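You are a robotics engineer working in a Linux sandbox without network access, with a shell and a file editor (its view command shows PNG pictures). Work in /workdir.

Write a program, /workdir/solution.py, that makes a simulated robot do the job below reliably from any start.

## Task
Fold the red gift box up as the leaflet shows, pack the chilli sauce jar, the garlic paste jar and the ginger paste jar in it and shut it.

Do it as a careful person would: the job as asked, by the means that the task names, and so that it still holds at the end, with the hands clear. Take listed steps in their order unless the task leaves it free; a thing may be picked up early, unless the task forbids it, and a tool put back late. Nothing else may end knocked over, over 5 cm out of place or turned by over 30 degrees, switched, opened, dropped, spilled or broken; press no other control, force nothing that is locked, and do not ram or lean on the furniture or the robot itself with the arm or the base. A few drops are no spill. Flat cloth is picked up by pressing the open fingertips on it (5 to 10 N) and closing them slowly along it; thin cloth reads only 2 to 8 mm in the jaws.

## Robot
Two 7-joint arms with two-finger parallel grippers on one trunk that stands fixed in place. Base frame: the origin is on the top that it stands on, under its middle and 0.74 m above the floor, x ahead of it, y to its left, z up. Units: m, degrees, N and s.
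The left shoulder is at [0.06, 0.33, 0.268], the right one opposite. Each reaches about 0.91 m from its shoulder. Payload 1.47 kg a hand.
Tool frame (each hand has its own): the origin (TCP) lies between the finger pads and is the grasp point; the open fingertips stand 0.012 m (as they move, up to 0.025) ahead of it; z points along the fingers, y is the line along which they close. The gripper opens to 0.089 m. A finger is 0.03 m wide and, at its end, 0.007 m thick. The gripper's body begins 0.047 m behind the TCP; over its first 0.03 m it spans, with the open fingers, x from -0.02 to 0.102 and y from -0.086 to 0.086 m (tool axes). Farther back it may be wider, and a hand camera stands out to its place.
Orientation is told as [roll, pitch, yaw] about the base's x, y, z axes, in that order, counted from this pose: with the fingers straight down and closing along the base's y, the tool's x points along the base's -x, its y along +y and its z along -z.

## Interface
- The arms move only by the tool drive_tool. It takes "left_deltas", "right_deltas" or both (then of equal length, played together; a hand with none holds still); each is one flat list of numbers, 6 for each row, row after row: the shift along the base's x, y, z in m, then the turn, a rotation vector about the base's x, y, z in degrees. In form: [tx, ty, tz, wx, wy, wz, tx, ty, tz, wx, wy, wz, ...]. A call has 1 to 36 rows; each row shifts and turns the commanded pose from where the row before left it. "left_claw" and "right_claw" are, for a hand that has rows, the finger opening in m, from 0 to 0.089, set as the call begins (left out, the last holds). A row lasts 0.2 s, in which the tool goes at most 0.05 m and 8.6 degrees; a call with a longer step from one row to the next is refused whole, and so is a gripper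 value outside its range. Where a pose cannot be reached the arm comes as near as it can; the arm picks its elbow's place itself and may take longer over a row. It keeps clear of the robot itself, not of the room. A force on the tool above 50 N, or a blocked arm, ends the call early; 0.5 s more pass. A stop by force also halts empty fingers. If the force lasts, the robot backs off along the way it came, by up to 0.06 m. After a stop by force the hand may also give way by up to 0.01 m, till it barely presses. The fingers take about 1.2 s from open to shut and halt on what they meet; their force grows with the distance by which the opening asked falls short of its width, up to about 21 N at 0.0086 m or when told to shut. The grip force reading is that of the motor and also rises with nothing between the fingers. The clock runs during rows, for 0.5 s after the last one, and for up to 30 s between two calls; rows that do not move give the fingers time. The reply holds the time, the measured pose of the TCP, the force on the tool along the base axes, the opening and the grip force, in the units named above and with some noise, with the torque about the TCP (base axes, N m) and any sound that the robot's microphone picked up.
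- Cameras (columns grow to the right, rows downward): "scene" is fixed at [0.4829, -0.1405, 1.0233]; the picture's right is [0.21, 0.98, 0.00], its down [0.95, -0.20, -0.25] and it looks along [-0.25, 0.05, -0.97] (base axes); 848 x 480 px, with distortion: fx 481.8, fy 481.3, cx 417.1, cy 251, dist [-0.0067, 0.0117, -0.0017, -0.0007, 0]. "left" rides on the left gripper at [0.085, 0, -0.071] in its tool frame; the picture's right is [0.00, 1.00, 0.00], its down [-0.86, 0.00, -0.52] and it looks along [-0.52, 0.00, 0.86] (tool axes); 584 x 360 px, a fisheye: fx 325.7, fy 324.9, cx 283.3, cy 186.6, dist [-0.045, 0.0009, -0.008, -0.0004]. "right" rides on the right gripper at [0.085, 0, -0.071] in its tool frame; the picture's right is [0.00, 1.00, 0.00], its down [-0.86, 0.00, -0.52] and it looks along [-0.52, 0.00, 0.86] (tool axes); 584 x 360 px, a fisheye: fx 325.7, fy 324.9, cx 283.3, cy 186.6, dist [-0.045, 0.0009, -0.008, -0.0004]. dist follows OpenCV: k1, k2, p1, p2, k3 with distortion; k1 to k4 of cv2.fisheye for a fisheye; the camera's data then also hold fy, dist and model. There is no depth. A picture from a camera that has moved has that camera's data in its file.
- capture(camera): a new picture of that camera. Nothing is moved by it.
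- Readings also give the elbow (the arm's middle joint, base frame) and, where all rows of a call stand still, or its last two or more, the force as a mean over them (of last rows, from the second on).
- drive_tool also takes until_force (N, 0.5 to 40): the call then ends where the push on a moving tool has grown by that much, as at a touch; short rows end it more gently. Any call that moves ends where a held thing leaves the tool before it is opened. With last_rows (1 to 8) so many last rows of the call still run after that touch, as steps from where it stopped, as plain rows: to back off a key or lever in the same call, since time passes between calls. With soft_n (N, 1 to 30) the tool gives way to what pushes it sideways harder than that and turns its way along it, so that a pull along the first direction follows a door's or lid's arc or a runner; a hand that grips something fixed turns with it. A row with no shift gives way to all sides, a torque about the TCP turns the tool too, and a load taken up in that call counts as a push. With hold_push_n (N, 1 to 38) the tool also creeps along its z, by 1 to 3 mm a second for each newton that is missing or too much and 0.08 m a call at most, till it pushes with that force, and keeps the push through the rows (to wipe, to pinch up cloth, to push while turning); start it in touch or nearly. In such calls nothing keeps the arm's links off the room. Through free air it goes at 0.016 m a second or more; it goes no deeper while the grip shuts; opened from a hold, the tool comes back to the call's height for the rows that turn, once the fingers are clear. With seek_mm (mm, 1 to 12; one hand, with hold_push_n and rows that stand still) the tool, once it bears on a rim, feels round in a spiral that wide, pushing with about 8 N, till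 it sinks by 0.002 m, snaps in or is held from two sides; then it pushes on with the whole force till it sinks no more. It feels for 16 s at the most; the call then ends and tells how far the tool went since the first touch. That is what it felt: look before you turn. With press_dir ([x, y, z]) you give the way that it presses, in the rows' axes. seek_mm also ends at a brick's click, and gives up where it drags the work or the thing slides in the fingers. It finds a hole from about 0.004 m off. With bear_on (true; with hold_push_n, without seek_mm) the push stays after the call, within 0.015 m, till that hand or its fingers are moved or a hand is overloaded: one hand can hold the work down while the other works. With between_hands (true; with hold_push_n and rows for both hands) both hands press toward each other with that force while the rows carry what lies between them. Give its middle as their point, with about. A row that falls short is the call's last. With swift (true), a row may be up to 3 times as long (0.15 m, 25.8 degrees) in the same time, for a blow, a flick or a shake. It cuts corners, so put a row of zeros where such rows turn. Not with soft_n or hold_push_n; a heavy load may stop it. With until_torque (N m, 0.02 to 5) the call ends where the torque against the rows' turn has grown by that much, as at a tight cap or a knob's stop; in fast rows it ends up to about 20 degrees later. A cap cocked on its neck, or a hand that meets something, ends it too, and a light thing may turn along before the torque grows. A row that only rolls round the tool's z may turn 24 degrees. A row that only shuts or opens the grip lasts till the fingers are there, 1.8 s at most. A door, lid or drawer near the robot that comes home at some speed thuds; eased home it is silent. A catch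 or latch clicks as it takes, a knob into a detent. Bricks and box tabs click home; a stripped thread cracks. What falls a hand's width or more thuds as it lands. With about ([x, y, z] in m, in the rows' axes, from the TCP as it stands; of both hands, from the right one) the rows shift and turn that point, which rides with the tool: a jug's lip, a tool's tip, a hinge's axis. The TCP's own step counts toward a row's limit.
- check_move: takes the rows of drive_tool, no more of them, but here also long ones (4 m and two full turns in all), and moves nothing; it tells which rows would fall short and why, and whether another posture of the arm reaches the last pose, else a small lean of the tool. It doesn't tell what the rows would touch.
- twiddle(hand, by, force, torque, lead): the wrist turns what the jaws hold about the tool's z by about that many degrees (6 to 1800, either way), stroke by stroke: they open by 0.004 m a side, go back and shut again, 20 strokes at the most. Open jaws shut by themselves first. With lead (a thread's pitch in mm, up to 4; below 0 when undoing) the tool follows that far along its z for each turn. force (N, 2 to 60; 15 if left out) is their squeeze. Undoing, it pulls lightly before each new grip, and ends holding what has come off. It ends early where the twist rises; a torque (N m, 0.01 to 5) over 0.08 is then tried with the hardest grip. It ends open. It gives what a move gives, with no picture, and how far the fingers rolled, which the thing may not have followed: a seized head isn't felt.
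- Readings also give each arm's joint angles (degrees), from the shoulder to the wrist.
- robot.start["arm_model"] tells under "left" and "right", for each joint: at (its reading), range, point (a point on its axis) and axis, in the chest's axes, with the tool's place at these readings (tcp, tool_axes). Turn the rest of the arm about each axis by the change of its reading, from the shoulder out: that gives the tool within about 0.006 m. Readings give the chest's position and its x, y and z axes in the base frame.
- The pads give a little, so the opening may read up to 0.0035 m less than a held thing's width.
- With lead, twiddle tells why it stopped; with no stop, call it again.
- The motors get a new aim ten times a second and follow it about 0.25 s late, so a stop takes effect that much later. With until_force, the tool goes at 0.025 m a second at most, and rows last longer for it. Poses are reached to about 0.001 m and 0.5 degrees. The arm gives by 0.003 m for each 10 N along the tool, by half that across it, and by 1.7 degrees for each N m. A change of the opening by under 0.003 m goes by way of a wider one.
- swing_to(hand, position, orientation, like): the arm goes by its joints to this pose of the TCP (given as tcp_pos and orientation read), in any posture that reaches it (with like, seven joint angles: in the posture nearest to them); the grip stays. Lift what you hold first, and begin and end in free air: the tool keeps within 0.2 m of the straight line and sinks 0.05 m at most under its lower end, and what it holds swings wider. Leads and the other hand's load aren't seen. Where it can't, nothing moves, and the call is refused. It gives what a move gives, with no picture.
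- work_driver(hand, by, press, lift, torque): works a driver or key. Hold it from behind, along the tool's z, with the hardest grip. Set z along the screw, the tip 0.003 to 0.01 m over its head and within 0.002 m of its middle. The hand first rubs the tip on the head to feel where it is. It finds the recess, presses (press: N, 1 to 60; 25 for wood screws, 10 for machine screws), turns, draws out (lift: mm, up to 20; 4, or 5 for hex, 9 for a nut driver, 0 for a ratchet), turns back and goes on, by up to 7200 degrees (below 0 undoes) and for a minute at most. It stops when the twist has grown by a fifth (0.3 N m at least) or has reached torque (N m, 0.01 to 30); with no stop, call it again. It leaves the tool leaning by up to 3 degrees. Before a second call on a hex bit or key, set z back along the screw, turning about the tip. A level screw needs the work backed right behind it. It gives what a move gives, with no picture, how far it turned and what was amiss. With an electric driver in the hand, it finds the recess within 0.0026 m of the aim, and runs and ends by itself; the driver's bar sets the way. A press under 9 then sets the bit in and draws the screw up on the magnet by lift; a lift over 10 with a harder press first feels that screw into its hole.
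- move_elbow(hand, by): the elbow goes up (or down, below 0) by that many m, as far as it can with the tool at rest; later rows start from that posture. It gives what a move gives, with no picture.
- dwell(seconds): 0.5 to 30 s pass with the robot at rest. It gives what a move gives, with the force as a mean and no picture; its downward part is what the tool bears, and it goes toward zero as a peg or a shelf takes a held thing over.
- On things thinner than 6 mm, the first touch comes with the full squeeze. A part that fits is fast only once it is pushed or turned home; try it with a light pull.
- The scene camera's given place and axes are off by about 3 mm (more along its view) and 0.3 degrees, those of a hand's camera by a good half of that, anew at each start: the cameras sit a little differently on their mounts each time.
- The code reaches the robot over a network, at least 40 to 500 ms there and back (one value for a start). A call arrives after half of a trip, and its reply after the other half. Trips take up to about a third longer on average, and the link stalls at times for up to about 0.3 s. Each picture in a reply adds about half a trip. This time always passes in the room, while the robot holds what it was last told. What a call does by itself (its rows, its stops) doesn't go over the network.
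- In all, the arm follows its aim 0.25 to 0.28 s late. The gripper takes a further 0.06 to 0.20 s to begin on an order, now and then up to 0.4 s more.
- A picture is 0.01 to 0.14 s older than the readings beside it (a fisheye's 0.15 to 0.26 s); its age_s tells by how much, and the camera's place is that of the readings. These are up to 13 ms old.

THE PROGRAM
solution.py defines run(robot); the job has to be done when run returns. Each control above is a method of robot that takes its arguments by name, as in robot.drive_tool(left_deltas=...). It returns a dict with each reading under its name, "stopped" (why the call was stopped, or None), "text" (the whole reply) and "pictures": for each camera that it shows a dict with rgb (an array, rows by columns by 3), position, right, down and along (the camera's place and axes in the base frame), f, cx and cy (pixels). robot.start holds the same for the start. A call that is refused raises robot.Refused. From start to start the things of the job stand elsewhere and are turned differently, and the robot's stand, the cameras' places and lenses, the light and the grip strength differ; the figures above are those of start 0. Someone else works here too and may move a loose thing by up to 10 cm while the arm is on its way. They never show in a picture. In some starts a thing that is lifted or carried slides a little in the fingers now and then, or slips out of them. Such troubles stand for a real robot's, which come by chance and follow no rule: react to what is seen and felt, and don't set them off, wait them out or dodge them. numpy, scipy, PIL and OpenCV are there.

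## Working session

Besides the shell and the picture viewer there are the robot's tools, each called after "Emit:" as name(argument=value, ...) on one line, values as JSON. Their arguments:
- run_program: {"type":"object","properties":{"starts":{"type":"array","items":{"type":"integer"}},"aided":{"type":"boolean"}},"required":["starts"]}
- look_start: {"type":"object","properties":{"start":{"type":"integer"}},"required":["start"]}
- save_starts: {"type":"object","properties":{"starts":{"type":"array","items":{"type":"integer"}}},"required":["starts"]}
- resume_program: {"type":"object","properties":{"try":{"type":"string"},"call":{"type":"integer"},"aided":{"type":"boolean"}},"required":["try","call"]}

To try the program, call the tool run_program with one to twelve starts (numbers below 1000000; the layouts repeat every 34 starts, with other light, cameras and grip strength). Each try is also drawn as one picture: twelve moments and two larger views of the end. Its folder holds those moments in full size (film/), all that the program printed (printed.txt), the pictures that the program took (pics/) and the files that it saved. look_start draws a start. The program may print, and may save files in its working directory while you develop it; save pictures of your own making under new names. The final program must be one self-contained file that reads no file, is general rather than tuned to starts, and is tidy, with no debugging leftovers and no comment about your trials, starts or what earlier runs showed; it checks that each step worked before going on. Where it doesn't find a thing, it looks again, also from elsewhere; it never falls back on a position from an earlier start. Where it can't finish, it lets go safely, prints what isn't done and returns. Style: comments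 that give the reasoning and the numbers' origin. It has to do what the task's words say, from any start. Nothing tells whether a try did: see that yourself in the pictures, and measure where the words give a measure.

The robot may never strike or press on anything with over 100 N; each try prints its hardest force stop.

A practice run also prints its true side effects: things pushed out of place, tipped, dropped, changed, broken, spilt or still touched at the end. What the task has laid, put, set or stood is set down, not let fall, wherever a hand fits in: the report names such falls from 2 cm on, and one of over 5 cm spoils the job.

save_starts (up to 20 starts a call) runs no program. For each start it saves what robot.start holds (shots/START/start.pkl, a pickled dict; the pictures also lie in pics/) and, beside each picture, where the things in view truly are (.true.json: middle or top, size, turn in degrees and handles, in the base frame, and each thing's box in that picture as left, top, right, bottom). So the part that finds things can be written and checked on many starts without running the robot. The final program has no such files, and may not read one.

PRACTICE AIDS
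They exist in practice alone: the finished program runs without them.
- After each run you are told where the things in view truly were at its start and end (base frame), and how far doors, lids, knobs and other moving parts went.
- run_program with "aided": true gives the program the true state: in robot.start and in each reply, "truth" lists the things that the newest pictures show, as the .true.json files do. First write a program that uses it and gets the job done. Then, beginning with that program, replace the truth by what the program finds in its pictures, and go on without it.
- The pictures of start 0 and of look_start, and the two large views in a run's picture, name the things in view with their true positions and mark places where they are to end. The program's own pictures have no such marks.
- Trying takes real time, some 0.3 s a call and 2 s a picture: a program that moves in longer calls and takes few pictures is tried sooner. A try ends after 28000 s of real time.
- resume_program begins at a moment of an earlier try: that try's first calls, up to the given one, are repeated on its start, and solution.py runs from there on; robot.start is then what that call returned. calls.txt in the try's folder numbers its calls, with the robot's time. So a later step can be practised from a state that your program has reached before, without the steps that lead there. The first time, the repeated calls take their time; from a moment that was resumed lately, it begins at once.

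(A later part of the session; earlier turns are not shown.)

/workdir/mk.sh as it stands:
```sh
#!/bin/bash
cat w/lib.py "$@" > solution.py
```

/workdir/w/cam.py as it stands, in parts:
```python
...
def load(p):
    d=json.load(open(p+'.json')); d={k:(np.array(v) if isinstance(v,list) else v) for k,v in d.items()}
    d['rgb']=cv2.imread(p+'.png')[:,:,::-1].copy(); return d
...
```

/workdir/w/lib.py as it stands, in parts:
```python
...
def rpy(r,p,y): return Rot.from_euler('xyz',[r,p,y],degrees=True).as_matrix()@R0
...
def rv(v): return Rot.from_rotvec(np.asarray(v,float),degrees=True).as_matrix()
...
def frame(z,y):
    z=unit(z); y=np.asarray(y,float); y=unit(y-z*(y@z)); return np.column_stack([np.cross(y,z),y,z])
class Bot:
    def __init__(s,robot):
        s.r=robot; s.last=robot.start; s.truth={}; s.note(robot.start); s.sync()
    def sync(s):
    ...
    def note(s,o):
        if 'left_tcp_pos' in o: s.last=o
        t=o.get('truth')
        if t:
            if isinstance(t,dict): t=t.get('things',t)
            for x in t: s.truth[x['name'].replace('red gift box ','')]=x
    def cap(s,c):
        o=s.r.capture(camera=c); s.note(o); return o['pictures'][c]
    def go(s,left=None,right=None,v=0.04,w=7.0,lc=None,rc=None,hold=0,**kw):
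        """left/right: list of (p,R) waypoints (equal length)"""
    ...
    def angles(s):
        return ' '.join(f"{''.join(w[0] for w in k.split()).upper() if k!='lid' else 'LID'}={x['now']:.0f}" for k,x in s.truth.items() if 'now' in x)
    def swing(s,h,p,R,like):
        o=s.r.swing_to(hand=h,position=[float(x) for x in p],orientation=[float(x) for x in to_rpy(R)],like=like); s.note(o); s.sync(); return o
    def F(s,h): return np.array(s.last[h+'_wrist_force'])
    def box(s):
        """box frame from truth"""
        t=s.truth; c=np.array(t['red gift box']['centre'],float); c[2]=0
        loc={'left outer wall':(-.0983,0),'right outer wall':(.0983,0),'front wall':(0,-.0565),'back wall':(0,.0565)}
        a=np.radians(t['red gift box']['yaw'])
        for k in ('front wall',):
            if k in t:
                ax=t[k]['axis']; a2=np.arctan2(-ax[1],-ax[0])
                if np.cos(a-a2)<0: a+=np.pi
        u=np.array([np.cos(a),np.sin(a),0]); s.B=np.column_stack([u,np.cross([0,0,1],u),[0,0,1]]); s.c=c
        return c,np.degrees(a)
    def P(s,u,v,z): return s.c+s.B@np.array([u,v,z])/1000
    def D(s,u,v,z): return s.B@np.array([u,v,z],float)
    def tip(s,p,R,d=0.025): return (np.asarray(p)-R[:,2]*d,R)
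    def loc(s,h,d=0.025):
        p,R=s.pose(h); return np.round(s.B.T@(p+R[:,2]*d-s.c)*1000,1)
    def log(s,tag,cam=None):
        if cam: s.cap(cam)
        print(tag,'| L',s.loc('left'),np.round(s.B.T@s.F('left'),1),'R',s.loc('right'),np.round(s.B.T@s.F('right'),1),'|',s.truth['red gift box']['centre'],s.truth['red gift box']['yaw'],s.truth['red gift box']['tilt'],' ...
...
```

View /workdir/start0/pics/000_scene.png

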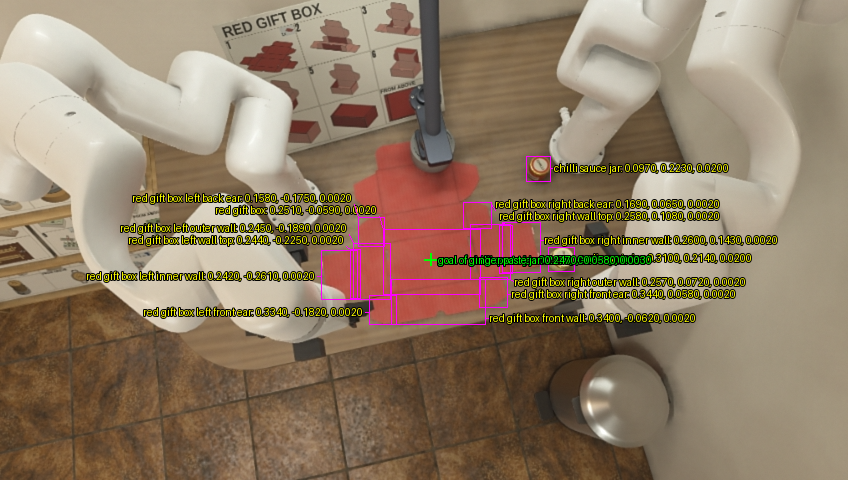

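```bash
cd /workdir; ls pics w; cat shots/4/pics/000_scene.true.json | head -c 5000; echo; ls runs/015_start30 runs/015_start30/*
```

```text
pics:

w:
cam.py
e1.py
e2.py
e3.py
e4.py
e5.py
e6.py
kin.py
leaf.png
lib.py
pack.py
parts.py
rect.py
rect2.py
rect3.py
rest.png
sheet0.png
sheet12.png
sheet18.png
sheet24.png
sheet30.png
sheet6.png
v.png
{"time_s": 0.0, "things": [{"name": "red gift box", "centre": [0.264, -0.021, 0.002], "size": [0.196, 0.113, 0.003], "yaw": 99.0, "tilt": 0, "foot_top_z": [0.0, 0.003], "box": [362, 244, 498, 358]}, {"name": "chilli sauce jar", "centre": [0.22, 0.286, 0.02], "size": [0.046, 0.046, 0.04], "yaw": 22.0, "tilt": 0, "foot_top_z": [0.0, 0.04]}, {"name": "red gift box inside", "top": [0.26, -0.021, 0.003], "size": [0.152, 0.086], "yaw": 99.0}, {"name": "garlic paste jar", "centre": [0.348, 0.202, 0.02], "size": [0.046, 0.046, 0.04], "yaw": -31.0, "tilt": 0, "foot_top_z": [0.0, 0.04], "box": [548, 217, 580, 253]}, {"name": "ginger paste jar", "centre": [0.108, -0.225, 0.02], "size": [0.046, 0.046, 0.04], "yaw": 117.0, "tilt": 0, "foot_top_z": [0.0, 0.04], "box": [232, 294, 271, 336]}, {"name": "red gift box left front ear", "centre": [0.368, -0.126, 0.002], "handles": [[0.367, -0.146, 0.002]], "moves": "turns", "axis": [-0.99, -0.15, 0.0], "pivot": [0.367, -0.101, 0.002], "now": -0.0, "shut_open": [90.0, 0.0], "box": [415, 357, 474, 400]}, {"name": "red gift box left wall top", "centre": [0.289, -0.186, 0.002], "moves": "turns", "axis": [-0.99, -0.15, 0.0], "pivot": [0.288, -0.182, 0.002], "now": 0.0, "shut_open": [90.0, 0.0], "box": [333, 355, 402, 395]}, {"name": "red gift box left outer wall", "centre": [0.283, -0.15, 0.002], "moves": "turns", "axis": [-0.99, -0.15, 0.0], "pivot": [0.278, -0.118, 0.002], "now": -0.0, "shut_open": [90.0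, 0.0], "box": [332, 324, 431, 394]}, {"name": "red gift box left inner wall", "centre": [0.294, -0.22, 0.002], "handles": [[0.298, -0.244, 0.002]], "moves": "turns", "axis": [-0.99, -0.15, 0.0], "pivot": [0.289, -0.189, 0.002], "now": 0.0, "shut_open": [90.0, 0.0], "box": [303, 359, 400, 432]}, {"name": "red gift box front wall", "centre": [0.351, -0.007, 0.002], "moves": "turns", "axis": [0.15, -0.99, 0.0], "pivot": [0.32, -0.012, 0.002], "now": 0.0, "shut_open": [90.0, 0.0], "box": [432, 272, 536, 378]}, {"name": "red gift box right front ear", "centre": [0.332, 0.111, 0.002], "handles": [[0.325, 0.13, 0.002]], "moves": "turns", "axis": [0.99, 0.15, 0.0], "pivot": [0.338, 0.087, 0.002], "now": -0.0, "shut_open": [90.0, 0.0], "box": [498, 253, 541, 287]}, {"name": "red gift box left back ear", "centre": [0.195, -0.152, 0.002], "handles": [[0.202, -0.171, 0.002]], "moves": "turns", "axis": [-0.99, -0.15, 0.0], "pivot": [0.189, -0.128, 0.002], "now": 0.0, "shut_open": [90.0, 0.0], "box": [313, 304, 361, 345]}, {"name": "red gift box right inner wall", "centre": [0.233, 0.179, 0.002], "handles": [[0.23, 0.203, 0.002]], "moves": "turns", "axis": [0.99, 0.15, 0.0], "pivot": [0.238, 0.148, 0.002], "now": 0.0, "shut_open": [90.0, 0.0], "box": [466, 218, 526, 243]}, {"name": "red gift box right wall top", "centre": [0.239, 0.144, 0.002], "moves": "turns", "axis": [0.99, 0.15, 0.0], "pivot": [0.239, 0.141, 0.002], "now": 0.0, "shut_open": [90.0, 0.0], "box": [464, 223, 516, 245]}, {"name": "red gift box right outer wall", "centre": [0.244, 0.109, 0.002], "moves": "turns", "axis": [0.99, 0.15, 0.0], "pivot": [0.249, 0.077, 0.002], "now": -0.0, "shut_open": [90.0, 0.0], "box": [434, 226, 517, 270]}, {"name": "red gift box back wall", "centre": [0.176, -0.034, 0.002], "moves": "turns",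 "axis": [-0.15, 0.99, 0.0], "pivot": [0.208, -0.029, 0.002], "now": -0.0, "shut_open": [90.0, 0.0], "box": [327, 231, 433, 322]}]}
runs/015_start30/calls.txt
runs/015_start30/film.png
runs/015_start30/printed.txt
runs/015_start30/solution.py

runs/015_start30:
calls.txt
film
film.png
pics
printed.txt
solution.py

runs/015_start30/film:
00_121s.png
01_130s.png
02_137s.png
03_145s.png
04_145s.png
05_145s.png
06_149s.png
07_151s.png
08_154s.png
09_156s.png
10_158s.png
11_158s.png

runs/015_start30/pics:
079_scene.json
079_scene.png
080_scene.json
080_scene.png
082_right.json
082_right.png
083_scene.json
083_scene.png
085_right.json
085_right.png
086_scene.json
086_scene.png
088_right.json
088_right.png
089_scene.json
089_scene.png
091_right.json
091_right.png
092_scene.json
092_scene.png
094_right.json
094_right.png
095_scene.json
095_scene.png
097_right.json
097_right.png
098_scene.json
098_scene.png
```

View /workdir/w/leaf.png

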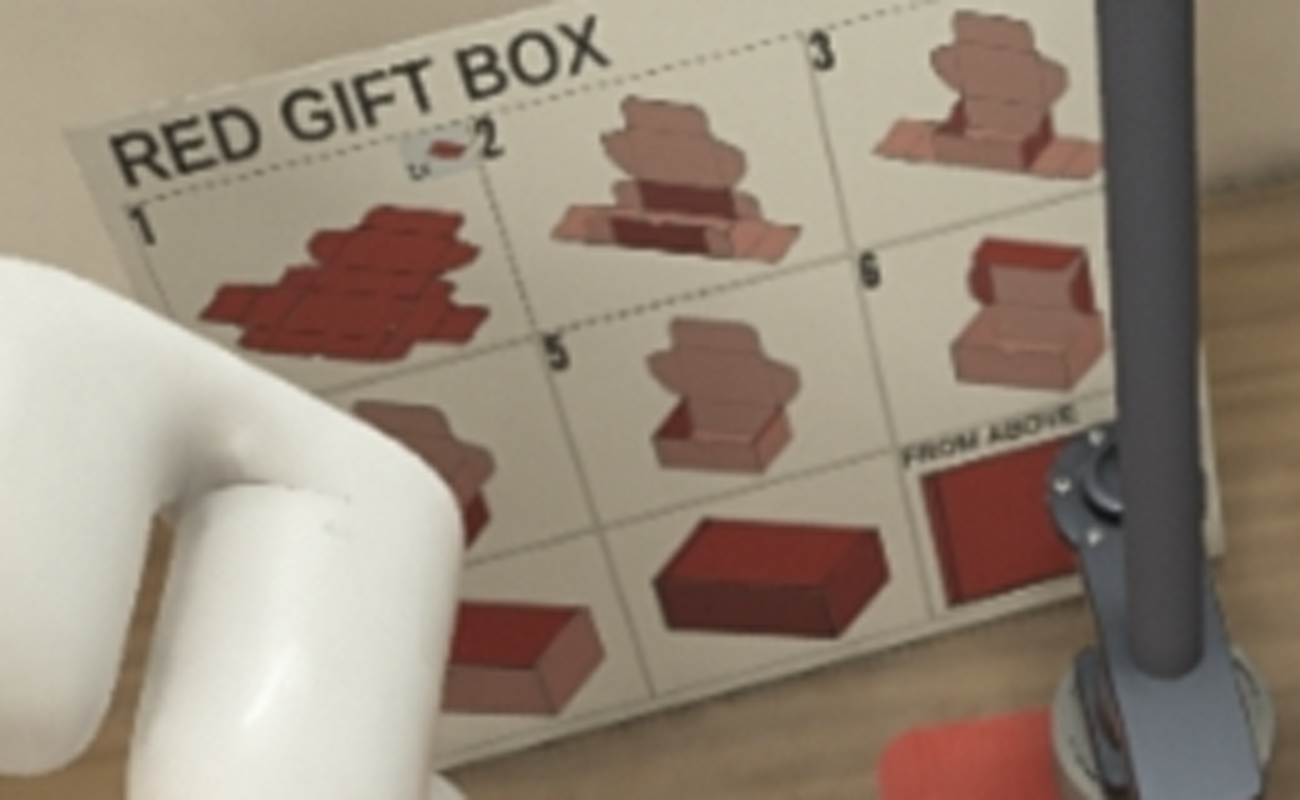

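View /workdir/w/sheet0.png

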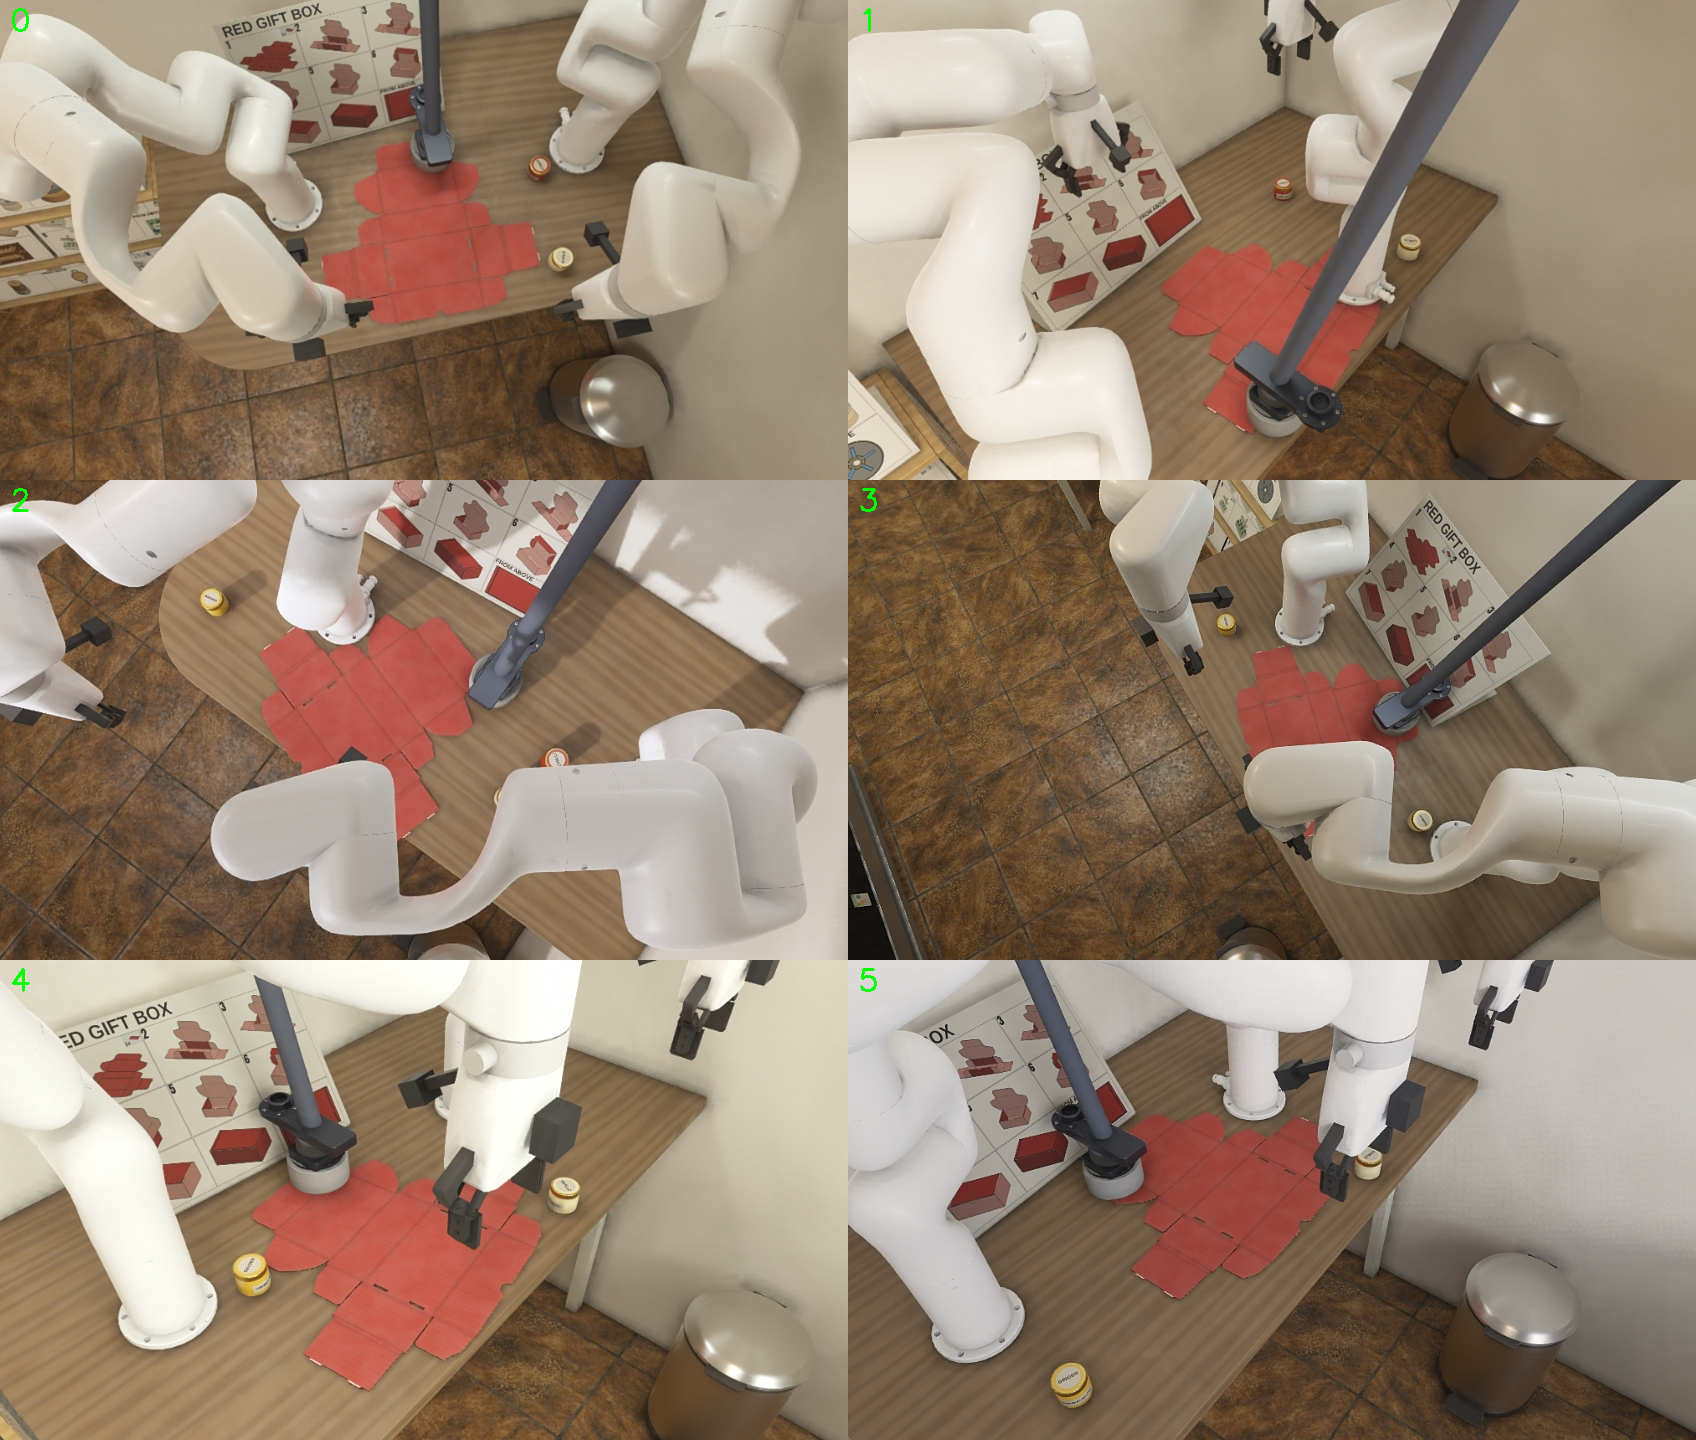

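```bash
cd /workdir; cat runs/013_start30/printed.txt | cut -c1-250; cat runs/012_start30/printed.txt | cut -c1-250 | tail -20; cat w/pack.py; cat w/parts.py | head -50
```

```text
pin | L [71.3 26.3  2.8] [ 9.5  1.1 31.9] R [-175.7 -118.4  175.4] [-0.3 -0.5  0.5] | [0.228, -0.104, 0.002] 102.0 0 
zero [ 0.06  0.06 -0.1 ]
at 20 [-1.83 -2.15 -3.45] 15.8
  released [-0.15 -0.27  0.02] 3.7
at 40 [-1.71 -2.97 -2.36] 34.4
  released [-0.07 -0.12 -0.19] 15.4
at 65 [-1.21 -3.88 -0.14] 56.4
  released [ 0.29 -0.16 -0.24] 28.1
at 90 [ 0.62 -3.36  1.38] 79.7
  released [ 0.22 -0.3   0.11] 41.4
  +25 [ 0.22 -0.3   0.11] 41.4
at 110 [ 0.32 -2.95  2.03] 102.2
  released [ 0.1  -0.35 -0.24] 54.1
at 130 [ 0.76 -1.82  2.55] 127.6
  released [-0.11 -0.25 -0.27] 68.8
SHORT right [0.0051 0.0026 0.0043]
at 150 [-3.41 -8.06 10.26] 145.6
SHORT right [-0.004  -0.0021 -0.0048]
  released [-0.07  0.01 -0.31] 80.0
  +25 [-0.07  0.01 -0.31] 79.9
left_ft_torque: [-0.03, 0.14, -0.05]
left_width: 0.0002
left_grip_force: 23.0
left_joint angles: [40.9, 10
at 30 [0.47 1.74 1.3 ] 32.4
at 60 [ 0.19 -2.49 -0.2 ] 58.0
at 90 [ 0.22 -2.81  0.5 ] 87.7
back 70 [-1.34 -2.47  1.6 ] 67.9
back 50 [ 0.73 -0.87  0.  ] 48.9
back 30 [ 0.4  -2.95  2.8 ] 32.5
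+20 [ 0.4  -2.95  2.8 ] 32.4
at 60 [-1.24 -1.99  1.6 ] 59.1
at 90 [ 0.87 -2.64  3.9 ] 86.9
at 110 [ 1.36 -0.8   8.5 ] 103.9
at 130 [-0.71  1.48  7.7 ] 124.5
back 110 [1.03 0.5  7.  ] 108.1
back 90 [-2.05 -1.    8.2 ] 89.7
back 70 [-1.21 -1.38  5.3 ] 70.4
back 50 [ 0.11 -0.94  0.9 ] 54.1
+20 [ 0.11 -0.94  0.9 ] 54.1
import numpy as np,cv2
half=np.array([(0,-121.5),(95,-121.5),(123,-119),(147,-104),(147,-60),(163,-57.5),(233.5,-51),(237,0),(233.5,51),(163,57.5),(147,60),(147,104),(123,119),(95,121),(120,142),(143,170),(143,208),(87.5,228),(82,234),(82,280),(70,292),(0,292)])
poly=np.vstack([half,(half*[-1,1])[::-1]]).astype(np.float32)
for X in (0.22,0.24,0.26,0.28,0.30,0.32):
    res=[]
    for yaw in range(40,141,5):
        best=(-9,0)
        a=np.radians(yaw); R=np.array([[np.cos(a),-np.sin(a)],[np.sin(a),np.cos(a)]])
        for y in np.arange(-0.25,0.0,0.005) if 1 else 0:
            cl=min(-cv2.pointPolygonTest(poly,tuple(map(float,R.T@(np.array(o)-[X,y])*1000)),True)-r for o,r in (((0,0),48),((0.05,0),30),((0.06,-0.33),64),((0.06,0.33),64)))
            if cl>best[0]: best=(cl,y)
        res.append(f'{yaw}:{best[0]:.0f}@{best[1]*1000:.0f}' if best[0]>-9 else '')
    print(X,' '.join(r for r in res if r))
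import json,numpy as np,collections,glob
acc=collections.defaultdict(list)
for s in range(34):
    T={}
    for c in ('scene','left','right'):
        for x in json.load(open(f'shots/{s}/pics/000_{c}.true.json'))['things']: T[x['name']]=x
    b=T['red gift box']
    a=np.array(T['red gift box right outer wall']['centre'])-np.array(T['red gift box left outer wall']['centre']) if 'red gift box right outer wall' in T and 'red gift box left outer wall' in T else None
    if a is None: continue
    u=a/np.linalg.norm(a); v=np.cross([0,0,1],u)
    R=np.array([u,v,[0,0,1]]); c=np.array(b['centre']); c[2]=0
    for n,x in T.items():
        if 'gift' not in n: acc[n].append(0); continue
        for k in ('centre','pivot','top'):
            if k in x: acc[n+'|'+k].append(R@(np.array(x[k])-c))
        if 'handles' in x: acc[n+'|handle'].append(R@(np.array(x['handles'][0])-c))
        if 'axis' in x: acc[n+'|axis'].append(R@np.array(x['axis']))
        if 'shut_open' in x: acc[n+'|so'].append(x['shut_open']+[x['now']])
for k in sorted(acc):
    print(k,len(acc[k]),np.round(np.mean(acc[k],0),4),np.round(np.std(acc[k],0),4))
```

```bash
cd /workdir; python3 - <<'E'
import json,glob
for s in range(34):
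    T={}
    for f in glob.glob(f'shots/{s}/pics/*.true.json'):
        for t in json.load(open(f))['things']: T[t['name']]=t
    b=T['red gift box']
    print(s,b['centre'][:2],b['yaw'],[ (T[k]['centre'][:2] if k in T else None) for k in ('chilli sauce jar','garlic paste jar','ginger paste jar')])
E
```

```text
0 [0.251, -0.059] 88.0 [[0.097, 0.223], [0.31, 0.214], [0.27, -0.418]]
1 [0.081, -0.163] -83.0 [[0.363, -0.459], [0.022, -0.48], [0.184, 0.2]]
2 [0.247, -0.183] 73.0 [[0.064, 0.182], [0.176, 0.149], [0.194, -0.553]]
3 [0.228, -0.085] 73.0 [[0.277, 0.185], [0.101, 0.232], [0.226, -0.417]]
4 [0.264, -0.021] 99.0 [[0.22, 0.286], [0.348, 0.202], [0.108, -0.225]]
5 [0.212, 0.105] 91.0 [[0.28, 0.383], [0.35, 0.283], [0.252, -0.32]]
6 [0.284, -0.133] 108.0 [[0.285, 0.204], [0.127, 0.213], [0.308, -0.416]]
7 [0.271, 0.104] 108.0 [[0.332, 0.442], [0.227, 0.437], [0.085, -0.189]]
8 [0.21, 0.102] 105.0 [[0.237, 0.387], [0.357, 0.287], [0.132, -0.2]]
9 [0.174, -0.034] 51.0 [[0.291, 0.341], [0.342, 0.253], [0.274, -0.328]]
10 [0.259, -0.089] 118.0 [[0.34, 0.157], [0.158, 0.197], [0.171, -0.427]]
11 [0.241, -0.053] 81.0 [[0.181, 0.286], [0.329, 0.294], [0.164, -0.561]]
12 [0.219, -0.043] 60.0 [[0.256, 0.339], [0.296, 0.213], [0.28, -0.372]]
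13 [0.186, -0.088] 99.0 [[0.287, 0.149], [0.062, 0.118], [0.198, -0.611]]
14 [0.233, 0.119] 97.0 [[0.304, 0.372], [-0.013, 0.45], [0.009, -0.091]]
15 [0.185, 0.155] 113.0 [[0.303, 0.363], [0.16, 0.538], [0.104, -0.154]]
16 [0.242, -0.114] 70.0 [[0.352, 0.127], [0.287, 0.235], [0.349, -0.325]]
17 [0.271, -0.06] 130.0 [[0.13, 0.166], [0.36, 0.249], [0.193, -0.465]]
18 [0.242, 0.118] 95.0 [[0.293, 0.371], [0.092, 0.541], [0.239, -0.172]]
19 [0.191, 0.081] 96.0 [[-0.005, 0.228], [0.187, 0.428], [0.064, -0.205]]
20 [0.163, -0.021] 115.0 [[0.228, 0.235], [0.036, 0.223], [0.226, -0.364]]
21 [0.246, 0.187] 110.0 [[0.264, 0.411], [0.158, 0.532], [0.199, -0.318]]
22 [0.283, 0.022] 78.0 [[0.225, 0.3], [0.029, 0.215], [0.251, -0.313]]
23 [0.165, -0.139] 57.0 [[0.196, 0.246], [0.261, 0.125], [0.249, -0.393]]
24 [0.239, -0.197] 125.0 [[0.2, 0.135], [0.072, 0.169], [0.273, -0.514]]
25 [0.26, -0.034] 93.0 [[0.269, 0.34], [0.019, 0.179], [0.051, -0.228]]
26 [0.184, 0.09] 82.0 [[0.289, 0.363], [0.136, 0.468], [0.209, -0.179]]
27 [0.227, -0.056] 119.0 [[0.258, 0.222], [0.22, 0.32], [0.234, -0.36]]
28 [0.257, -0.137] 82.0 [[0.252, 0.204], [0.077, 0.22], [-0.004, -0.499]]
29 [0.272, -0.147] 118.0 [[0.234, 0.186], [0.179, 0.261], [0.274, -0.46]]
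30 [0.228, -0.103] 102.0 [[0.291, 0.145], [0.095, 0.178], [0.272, -0.419]]
31 [0.216, 0.115] 84.0 [[0.356, 0.301], [0.269, 0.414], [0.331, -0.362]]
32 [0.186, -0.085] 75.0 [[0.295, 0.238], [0.195, 0.277], [0.188, -0.426]]
33 [0.259, 0.008] 102.0 [[0.113, 0.177], [0.34, 0.27], [0.3, -0.341]]
```

```bash
cd /workdir; python3 w/pack.py; cat runs/015_start30/printed.txt | cut -c1-300
```

```text
0.22 
0.24 
0.26 40:1@-5 110:-8@-100 115:-8@-85 125:-5@-45 130:-2@-30 135:4@-20 140:2@-30
0.28 40:5@-5 50:-4@-245 55:-2@-230 60:-4@-230 65:-6@-215 70:-7@-195 75:-8@-180 80:-8@-165 85:-8@-145 105:-5@-115 110:-5@-100 115:-7@-80 120:-6@-60 125:-3@-45 130:4@-35 135:15@-25 140:21@-20
0.3 40:16@-5 45:0@-5 50:13@-245 55:15@-230 60:5@-225 65:-1@-215 70:-3@-200 75:-2@-180 80:-1@-160 85:-0@-145 90:1@-130 95:-1@-125 100:-0@-130 105:-0@-115 110:-2@-95 115:1@-75 120:3@-60 125:7@-45 130:15@-35 135:26@-30 140:36@-20
0.32 40:31@-5 45:14@-5 50:29@-245 55:28@-225 60:19@-215 65:12@-210 70:5@-195 75:5@-180 80:3@-165 85:9@-145 90:13@-130 95:18@-120 100:13@-120 105:8@-105 110:7@-90 115:9@-75 120:12@-60 125:19@-45 130:30@-40 135:39@-30 140:48@-20
[51.4, -36.1, 18.3, 172.5, 41.1, 23.0, 43.0] [-0.0324, 0.4251, 0.5358] [0.1964, 0.0384, 0.1326] [24.2, 0.4, -169.9]
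lift | L [ 34.4  -8.4 109.8] [-0.3  0.3 -0.2] R [ -4.  -67.9 101.1] [-0.2  0.9 -0.4] | [0.187, -0.006, 0.059] 90.0 13 FW=48 RFE=-5 LFE=-7
{'back wall': [0.1, -0.006, 0.039]}
lift | L [ 34.4  -8.4 109.8] [ 0.2  0.  -0.3] R [ -3.5 -65.8 122.5] [-0.4 -0.  -2.5] | [0.184, -0.006, 0.074] 90.0 21 FW=35 RFE=-5 LFE=-7 BW=2
{'back wall': [0.101, -0.006, 0.043]}
lift | L [ 34.4  -8.3 109.8] [-0.7 -0.8  0.4] R [ -3.7 -64.  142.6] [-1.1  1.5 -1.9] | [0.183, -0.006, 0.089] 90.0 29 FW=23 RFE=-5 LFE=-7 BW=4 LID=11
{'lid': [0.021, -0.006, 0.022], 'back wall': [0.104, -0.006, 0.048]}
lift | L [ 30.8  -9.5 119.1] [ 1.8  3.  15.4] R [ -5.7 -63.1 159.9] [ -2.   -2.7 -15.3] | [0.187, -0.009, 0.099] 90.0 37 FW=13 RFE=-5 LFE=-7 BW=12 LID=12
{'lid': [0.03, -0.01, 0.024], 'back wall': [0.112, -0.01, 0.051]}
lift | L [ 31.5  -8.9 117.4] [ 1.8  4.5 12.9] R [ -4.9 -64.6 186.2] [ -0.9  -4.3 -13.3] | [0.211, -0.012, 0.109] 90.0 70 FW=-27 RFE=-5 LFE=-7 BW=46 LID=13
{'lid': [0.078, -0.017, 0.02], 'back wall': [0.162, -0.016, 0.043]}
lift | L [ 31.   -9.8 118.2] [-0.6  2.9 15.2] R [ -5.7 -63.2 207.4] [  0.4  -3.1 -13. ] | [0.217, -0.026, 0.132] 90.0 81 FW=-44 RFE=-5 LFE=-7 BW=55 LID=12
{'lid': [0.095, -0.047, 0.037], 'back wall': [0.178, -0.04, 0.063]}
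```

View /workdir/runs/015_start30/film.png

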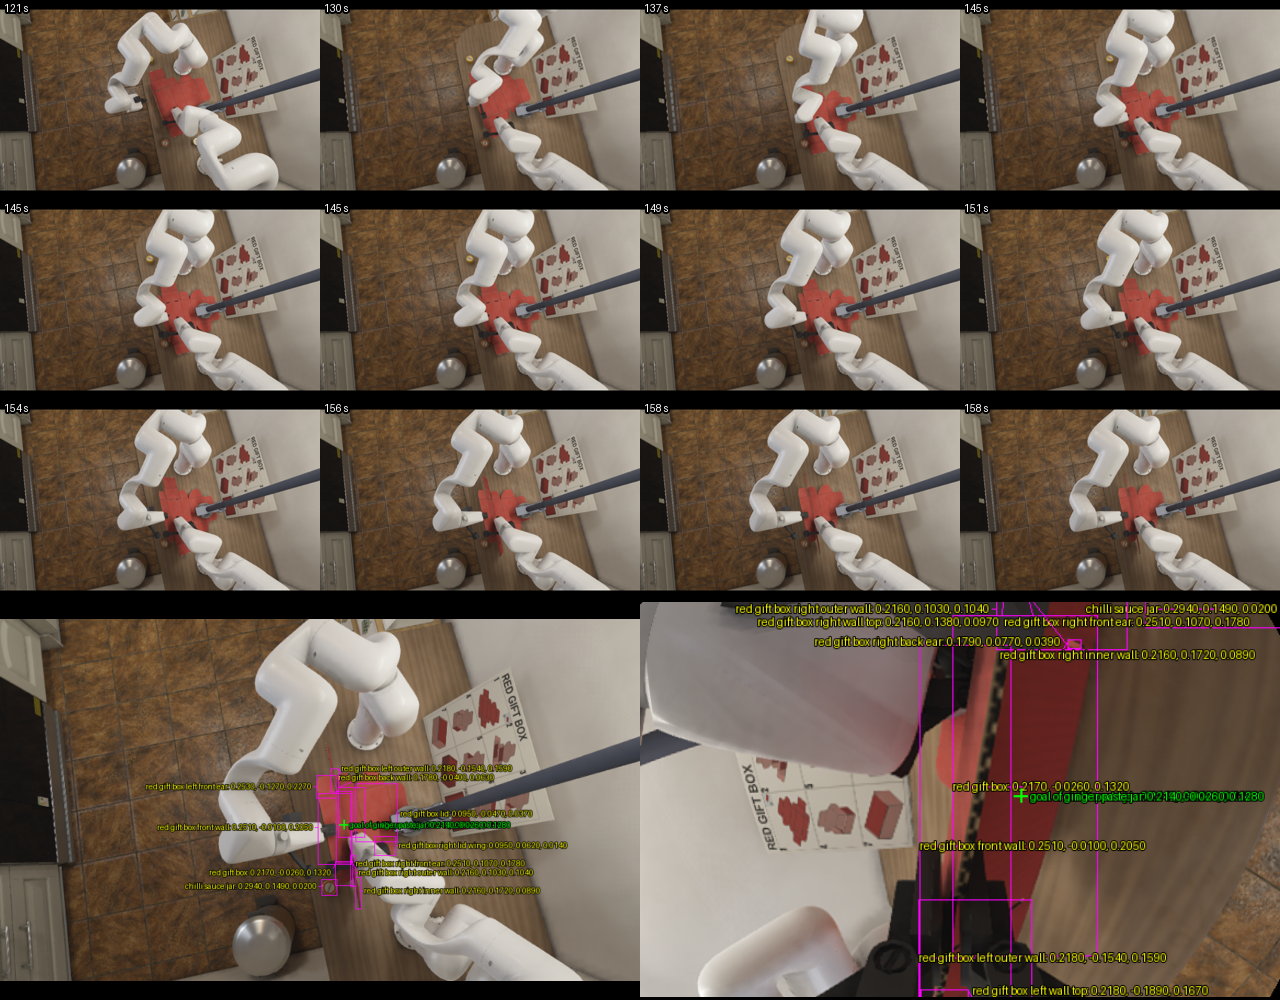

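```bash
cd /workdir
python3 - <<'E'
import re
s=open('w/lib.py').read()
a=s.index('    def box(s):'); b=s.index('    def P(s')
s=s[:a]+'''    def box(s):
        """box frame from truth (least squares over what is fixed to the floor)"""
        t=s.fresh if 'red gift box' in s.fresh else s.truth
        loc={'left outer wall':(-.0983,0),'right outer wall':(.0983,0),'front wall':(0,-.0565),'back wall':(0,.0565)}
        A=[(0,0)]; W=[t['red gift box']['centre'][:2]]
        for k in loc:
            if k in t: A.append(loc[k]); W.append(t[k]['pivot'][:2])
        A=np.array(A,float)@[1,1j]; W=np.array(W)@[1,1j]
        a0=np.radians(t['red gift box']['yaw'])
        z=((W-W.mean())*np.conj(A-A.mean())).sum()+0.008*np.exp(1j*a0); a=np.angle(z)
        c=(W-A*np.exp(1j*a)).mean()
        s.setbox([c.real,c.imag,0],np.degrees(a)); return s.c,np.degrees(a)
    def setbox(s,c,yaw):
        s.c=np.array(c,float); s.yaw=yaw; s.B=rv([0,0,yaw])
'''+s[b:]
s=s.replace("s.truth={}; s.note","s.truth={}; s.fresh={}; s.note")
s=s.replace("""            for x in t: s.truth[x['name'].replace('red gift box ','')]=x
""","""            s.fresh={x['name'].replace('red gift box ',''):x for x in t}; s.truth.update(s.fresh)
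""")
s=s.replace("""for k,x in s.truth.items() if 'now' in x)""","""for k,x in s.fresh.items() if 'now' in x)""")
s=s.replace("''.join(w[0] for w in k.split()).upper() if k!='lid' else 'LID'","''.join(w[0] for w in k.split()).upper() if k!='lid' else 'LID'")
open('w/lib.py','w').write(s)
E
cat > w/e7.py <<'E'
def run(robot):
    b=Bot(robot); b.cap('scene'); print(b.box())
    b.swing('left',[0.32,0.12,0.2],rpy(0,0,100),[30,0,0,110,0,70,-30])
    b.swing('right',[0.40,-0.2,0.2],rpy(0,0,-90),[10,0,0,110,0,70,-70])
    U=-35
    Rl=frame(b.D(-0.15,-0.15,-1),b.D(0,1,0))
    b.go(left=b.tip(b.P(U,30,60),Rl),lc=0.0)
    b.go(left=b.tip(b.P(U,30,12),Rl))
    b.go(left=b.tip(b.P(U,30,-3),Rl),until_force=4)
    o=b.go(left=(None,None),hold=6,hold_push_n=30,bear_on=True,press_dir=[0,0,-1]); b.log('pin','scene')
    b.box()
    R=frame([0,0,-1],b.D(0,-1,0))
    b.go(right=b.tip(b.P(U,-121.5-6.5-6,60),R),rc=0.0)
    b.go(right=b.tip(b.P(U,-121.5-6.5-6,10),R))
    b.go(right=b.tip(b.P(U,-121.5-6.5-6,-4),R),until_force=3,v=0.002); b.log('table')
    z=b.loc('right')[2]
    b.go(right=b.tip(b.P(U,-121.5-6.5-6,z+0.3),R),hold=2); b.log('hover')
    b.go(right=b.tip(b.P(U,-121.5-6.5+5,z+0.3),R),until_force=4,v=0.002); b.log('edge')
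    v0=b.loc('right')[1]
    def at(t,pre):
        t=np.radians(t); L=65-pre
        return b.tip(b.P(U,v0+65-L*np.cos(t),z+0.3+L*np.sin(t)),R)
    b.go(right=at(0,3),hold=3); b.log('preload')
    b.go(right=[at(t,3) for t in (3,6,10)],hold=2); b.log('10','scene')
    b.go(right=[at(t,np.interp(t,[10,50],[3,0])) for t in (15,20,25,30)],hold=2); b.log('30','scene')
    b.go(right=[at(t,np.interp(t,[10,50],[3,0])) for t in (35,40,45,50,55,60)],hold=2); b.log('60','scene')
    print(b.last['left_joint angles'],b.last['right_joint angles'])
E
./mk.sh w/e7.py
```

```text
(no output)
```

Emit:
run_program(starts=[4], aided=true)

```text
start 4: the program ran to its end; ended at 34 s after 20 calls; force stops 0; side effects: gift is still touched; picture: runs/016_start4/film.png
truly, at the start (base frame, m): red gift box middle [0.264, -0.021, 0.002], turned 99.0 degrees; chilli sauce jar middle [0.22, 0.286, 0.02], turned 22.0 degrees; red gift box inside top [0.26, -0.021, 0.003], turned 99.0 degrees; garlic paste jar middle [0.348, 0.202, 0.02], turned -31.0 degrees; ginger paste jar middle [0.108, -0.225, 0.02], turned 117.0 degrees; red gift box left front ear middle [0.368, -0.126, 0.002], turned to -0.0 degrees (shut 90.0, open 0.0); red gift box left wall top middle [0.289, -0.186, 0.002], turned to 0.0 degrees (shut 90.0, open 0.0); red gift box left outer wall middle [0.283, -0.15, 0.002], turned to -0.0 degrees (shut 90.0, open 0.0); red gift box left inner wall middle [0.294, -0.22, 0.002], turned to 0.0 degrees (shut 90.0, open 0.0); red gift box front wall middle [0.351, -0.007, 0.002], turned to 0.0 degrees (shut 90.0, open 0.0); red gift box right front ear middle [0.332, 0.111, 0.002], turned to -0.0 degrees (shut 90.0, open 0.0); red gift box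 left back ear middle [0.195, -0.152, 0.002], turned to 0.0 degrees (shut 90.0, open 0.0); red gift box right inner wall middle [0.233, 0.179, 0.002], turned to 0.0 degrees (shut 90.0, open 0.0); red gift box right wall top middle [0.239, 0.144, 0.002], turned to 0.0 degrees (shut 90.0, open 0.0); red gift box right outer wall middle [0.244, 0.109, 0.002], turned to -0.0 degrees (shut 90.0, open 0.0); red gift box back wall middle [0.176, -0.034, 0.002], turned to -0.0 degrees (shut 90.0, open 0.0)
truly, at the end (base frame, m): red gift box middle [0.264, -0.022, 0.002], turned 99.0 degrees; chilli sauce jar middle [0.22, 0.286, 0.02], turned 22.0 degrees; red gift box inside top [0.26, -0.022, 0.003], turned 99.0 degrees; garlic paste jar middle [0.348, 0.202, 0.02], turned -31.0 degrees; ginger paste jar middle [0.108, -0.225, 0.02], turned 117.0 degrees; red gift box back wall middle [0.176, -0.035, 0.002], turned to 0.0 degrees (shut 90.0, open 0.0); red gift box front wall middle [0.352, -0.008, 0.002], turned to -0.0 degrees (shut 90.0, open 0.0); red gift box left back ear middle [0.196, -0.154, 0.002], turned to 0.0 degrees (shut 90.0, open 0.0); red gift box left outer wall middle [0.284, -0.151, 0.002], turned to 0.0 degrees (shut 90.0, open 0.0); red gift box left front ear middle [0.369, -0.127, 0.002], turned to 0.0 degrees (shut 90.0, open 0.0); red gift box left wall top middle [0.29, -0.187, 0.002], turned to -0.0 degrees (shut 90.0, open 0.0); red gift box lid middle [0.09, -0.049, 0.002], turned to -0.0 degrees (shut 90.0, open 0.0); red gift box right back ear middle [0.16, 0.084, 0.002], turned to 0.0 degrees (shut 90.0, open 0.0); red gift box left lid wing middle [0.107, -0.158, 0.002], turned to 0.0 degrees (shut 90.0, open 0.0); red gift box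 right outer wall middle [0.245, 0.108, 0.002], turned to 0.0 degrees (shut 90.0, open 0.0); red gift box right front ear middle [0.333, 0.11, 0.002], turned to -0.0 degrees (shut 90.0, open 0.0)
truly, parts that move: red gift box left front ear turns from 90 (shut) to 0 (open) degrees: -0 at the start, -0 to -0 on the way, 0 at the end; red gift box left wall top turns from 90 (shut) to 0 (open) degrees: 0 at the start, 0 to 0 on the way, -0 at the end; red gift box left outer wall turns from 90 (shut) to 0 (open) degrees: -0 at the start, -0 to -0 on the way, 0 at the end; red gift box left inner wall turns from 90 (shut) to 0 (open) degrees: 0 at the start, 0 to 0 on the way, -0 at the end; red gift box front wall turns from 90 (shut) to 0 (open) degrees: 0 at the start, 0 to 0 on the way, -0 at the end; red gift box right front ear turns from 90 (shut) to 0 (open) degrees: -0 at the start, -0 to -0 on the way, -0 at the end; red gift box left back ear turns from 90 (shut) to 0 (open) degrees: 0 at the start, 0 to 0 on the way, 0 at the end; red gift box right inner wall turns from 90 (shut) to 0 (open) degrees: 0 at the start, 0 to 0 on the way, 0 at the end
(array([ 0.2638, -0.0206,  0.    ]), np.float64(98.61962554203532))
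pin | L [-35.4  31.4   3.9] [10.2  2.8 29.8] R [-197.9 -107.8  175.2] [ 0.4  0.  -0.3] | [0.264, -0.021, 0.002] 99.0 0 
table | L [-35.   31.6   3.9] [10.1  3.8 30.4] R [ -35.  -134.5   -0.5] [ 1.4 -1.3 -0.3] | [0.264, -0.021, 0.002] 99.0 0 
hover | L [-35.1  31.5   3.9] [ 9.5  3.5 29.1] R [ -35.  -134.5   -0.5] [0.6 0.3 0.3] | [0.264, -0.021, 0.002] 99.0 0 
edge | L [-35.1  31.5   3.9] [10.1  3.9 29.4] R [ -34.5 -125.5    2.2] [-0.7  1.2  2.7] | [0.264, -0.022, 0.002] 99.0 0 
preload | L [-35.3  31.5   3.9] [ 8.7  1.9 28.8] R [ -34.5 -125.4    1.7] [-1.2 -3.1  6.7] | [0.264, -0.022, 0.002] 99.0 0 
10 | L [-35.3  31.5   3.9] [ 8.2  2.7 28.7] R [ -35.7 -121.2    8.2] [-0.3  1.   0.5] | [0.264, -0.022, 0.002] 99.0 0 
30 | L [-35.1  31.6   3.9] [ 9.4  2.  29.4] R [ -35.3 -115.4   29.6] [0.4 0.5 1. ] | [0.264, -0.022, 0.002] 99.0 0 
60 | L [-35.2  31.6   3.9] [ 7.9  2.  28.5] R [-35.6 -92.7  54.1] [-0.9  0.1 -0.8] | [0.264, -0.022, 0.002] 99.0 0 
[61.2, 11.1, 3.5, 145.8, -27.1, 14.3, 9.9] [41.1, 4.8, 2.6, 138.6, -0.4, 37.1, -54.7]
```

```bash
cd /workdir; cat runs/016_start4/calls.txt | cut -c1-200; cat >> w/lib.py <<'E'
def MF(b,h): return np.round(b.B.T@np.array(b.last.get(h+'_mean force',b.F(h))),1)
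E
cat > w/e8.py <<'E'
def run(robot):
    b=Bot(robot); b.cap('scene'); print(b.box())
    U=-35
    def probe(R,off,zt,tag,rc,d=0.025):
        # off: distance from the tool axis to the face that meets the card
        b.go(right=b.tip(b.P(U,-121.5-off-5,25),R,d),rc=rc,hold=6)
        b.go(right=b.tip(b.P(U,-121.5-off-5,3),R,d),hold=3)
        for z in (1,0,-1,-2):
            b.go(right=b.tip(b.P(U,-121.5-off-5,z),R,d),hold=4); print(tag,'z',z,b.loc('right',d),MF(b,'right'))
        b.go(right=b.tip(b.P(U,-121.5-off-5,zt),R,d),hold=3)
        for k in range(-2,6):
            b.go(right=b.tip(b.P(U,-121.5-off+k,zt),R,d),hold=4); print(tag,k,b.loc('right',d)+[0,121.5+off,0],MF(b,'right'))
        b.go(right=b.tip(b.P(U,-121.5-off-5,25),R,d))
    probe(frame([0,0,-1],b.D(0,-1,0)),6.5,-0.5,'closed y',0.0)
    probe(frame([0,0,-1],b.D(-1,0,0)),16,-0.5,'closed x',0.0)
E
./mk.sh w/e8.py
```

```text
1 0.3 s capture
2 3.8 s swing_to
3 6.4 s swing_to
4 8.5 s drive_tool
5 9.9 s drive_tool
6 11.4 s drive_tool
7 13.7 s drive_tool
8 14.0 s capture
9 16.3 s drive_tool
10 17.6 s drive_tool
11 20.0 s drive_tool
12 21.5 s drive_tool
13 23.8 s drive_tool
14 25.5 s drive_tool
15 27.5 s drive_tool
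16 27.9 s capture
17 30.1 s drive_tool
18 30.5 s capture
19 33.2 s drive_tool
20 33.7 s capture
```

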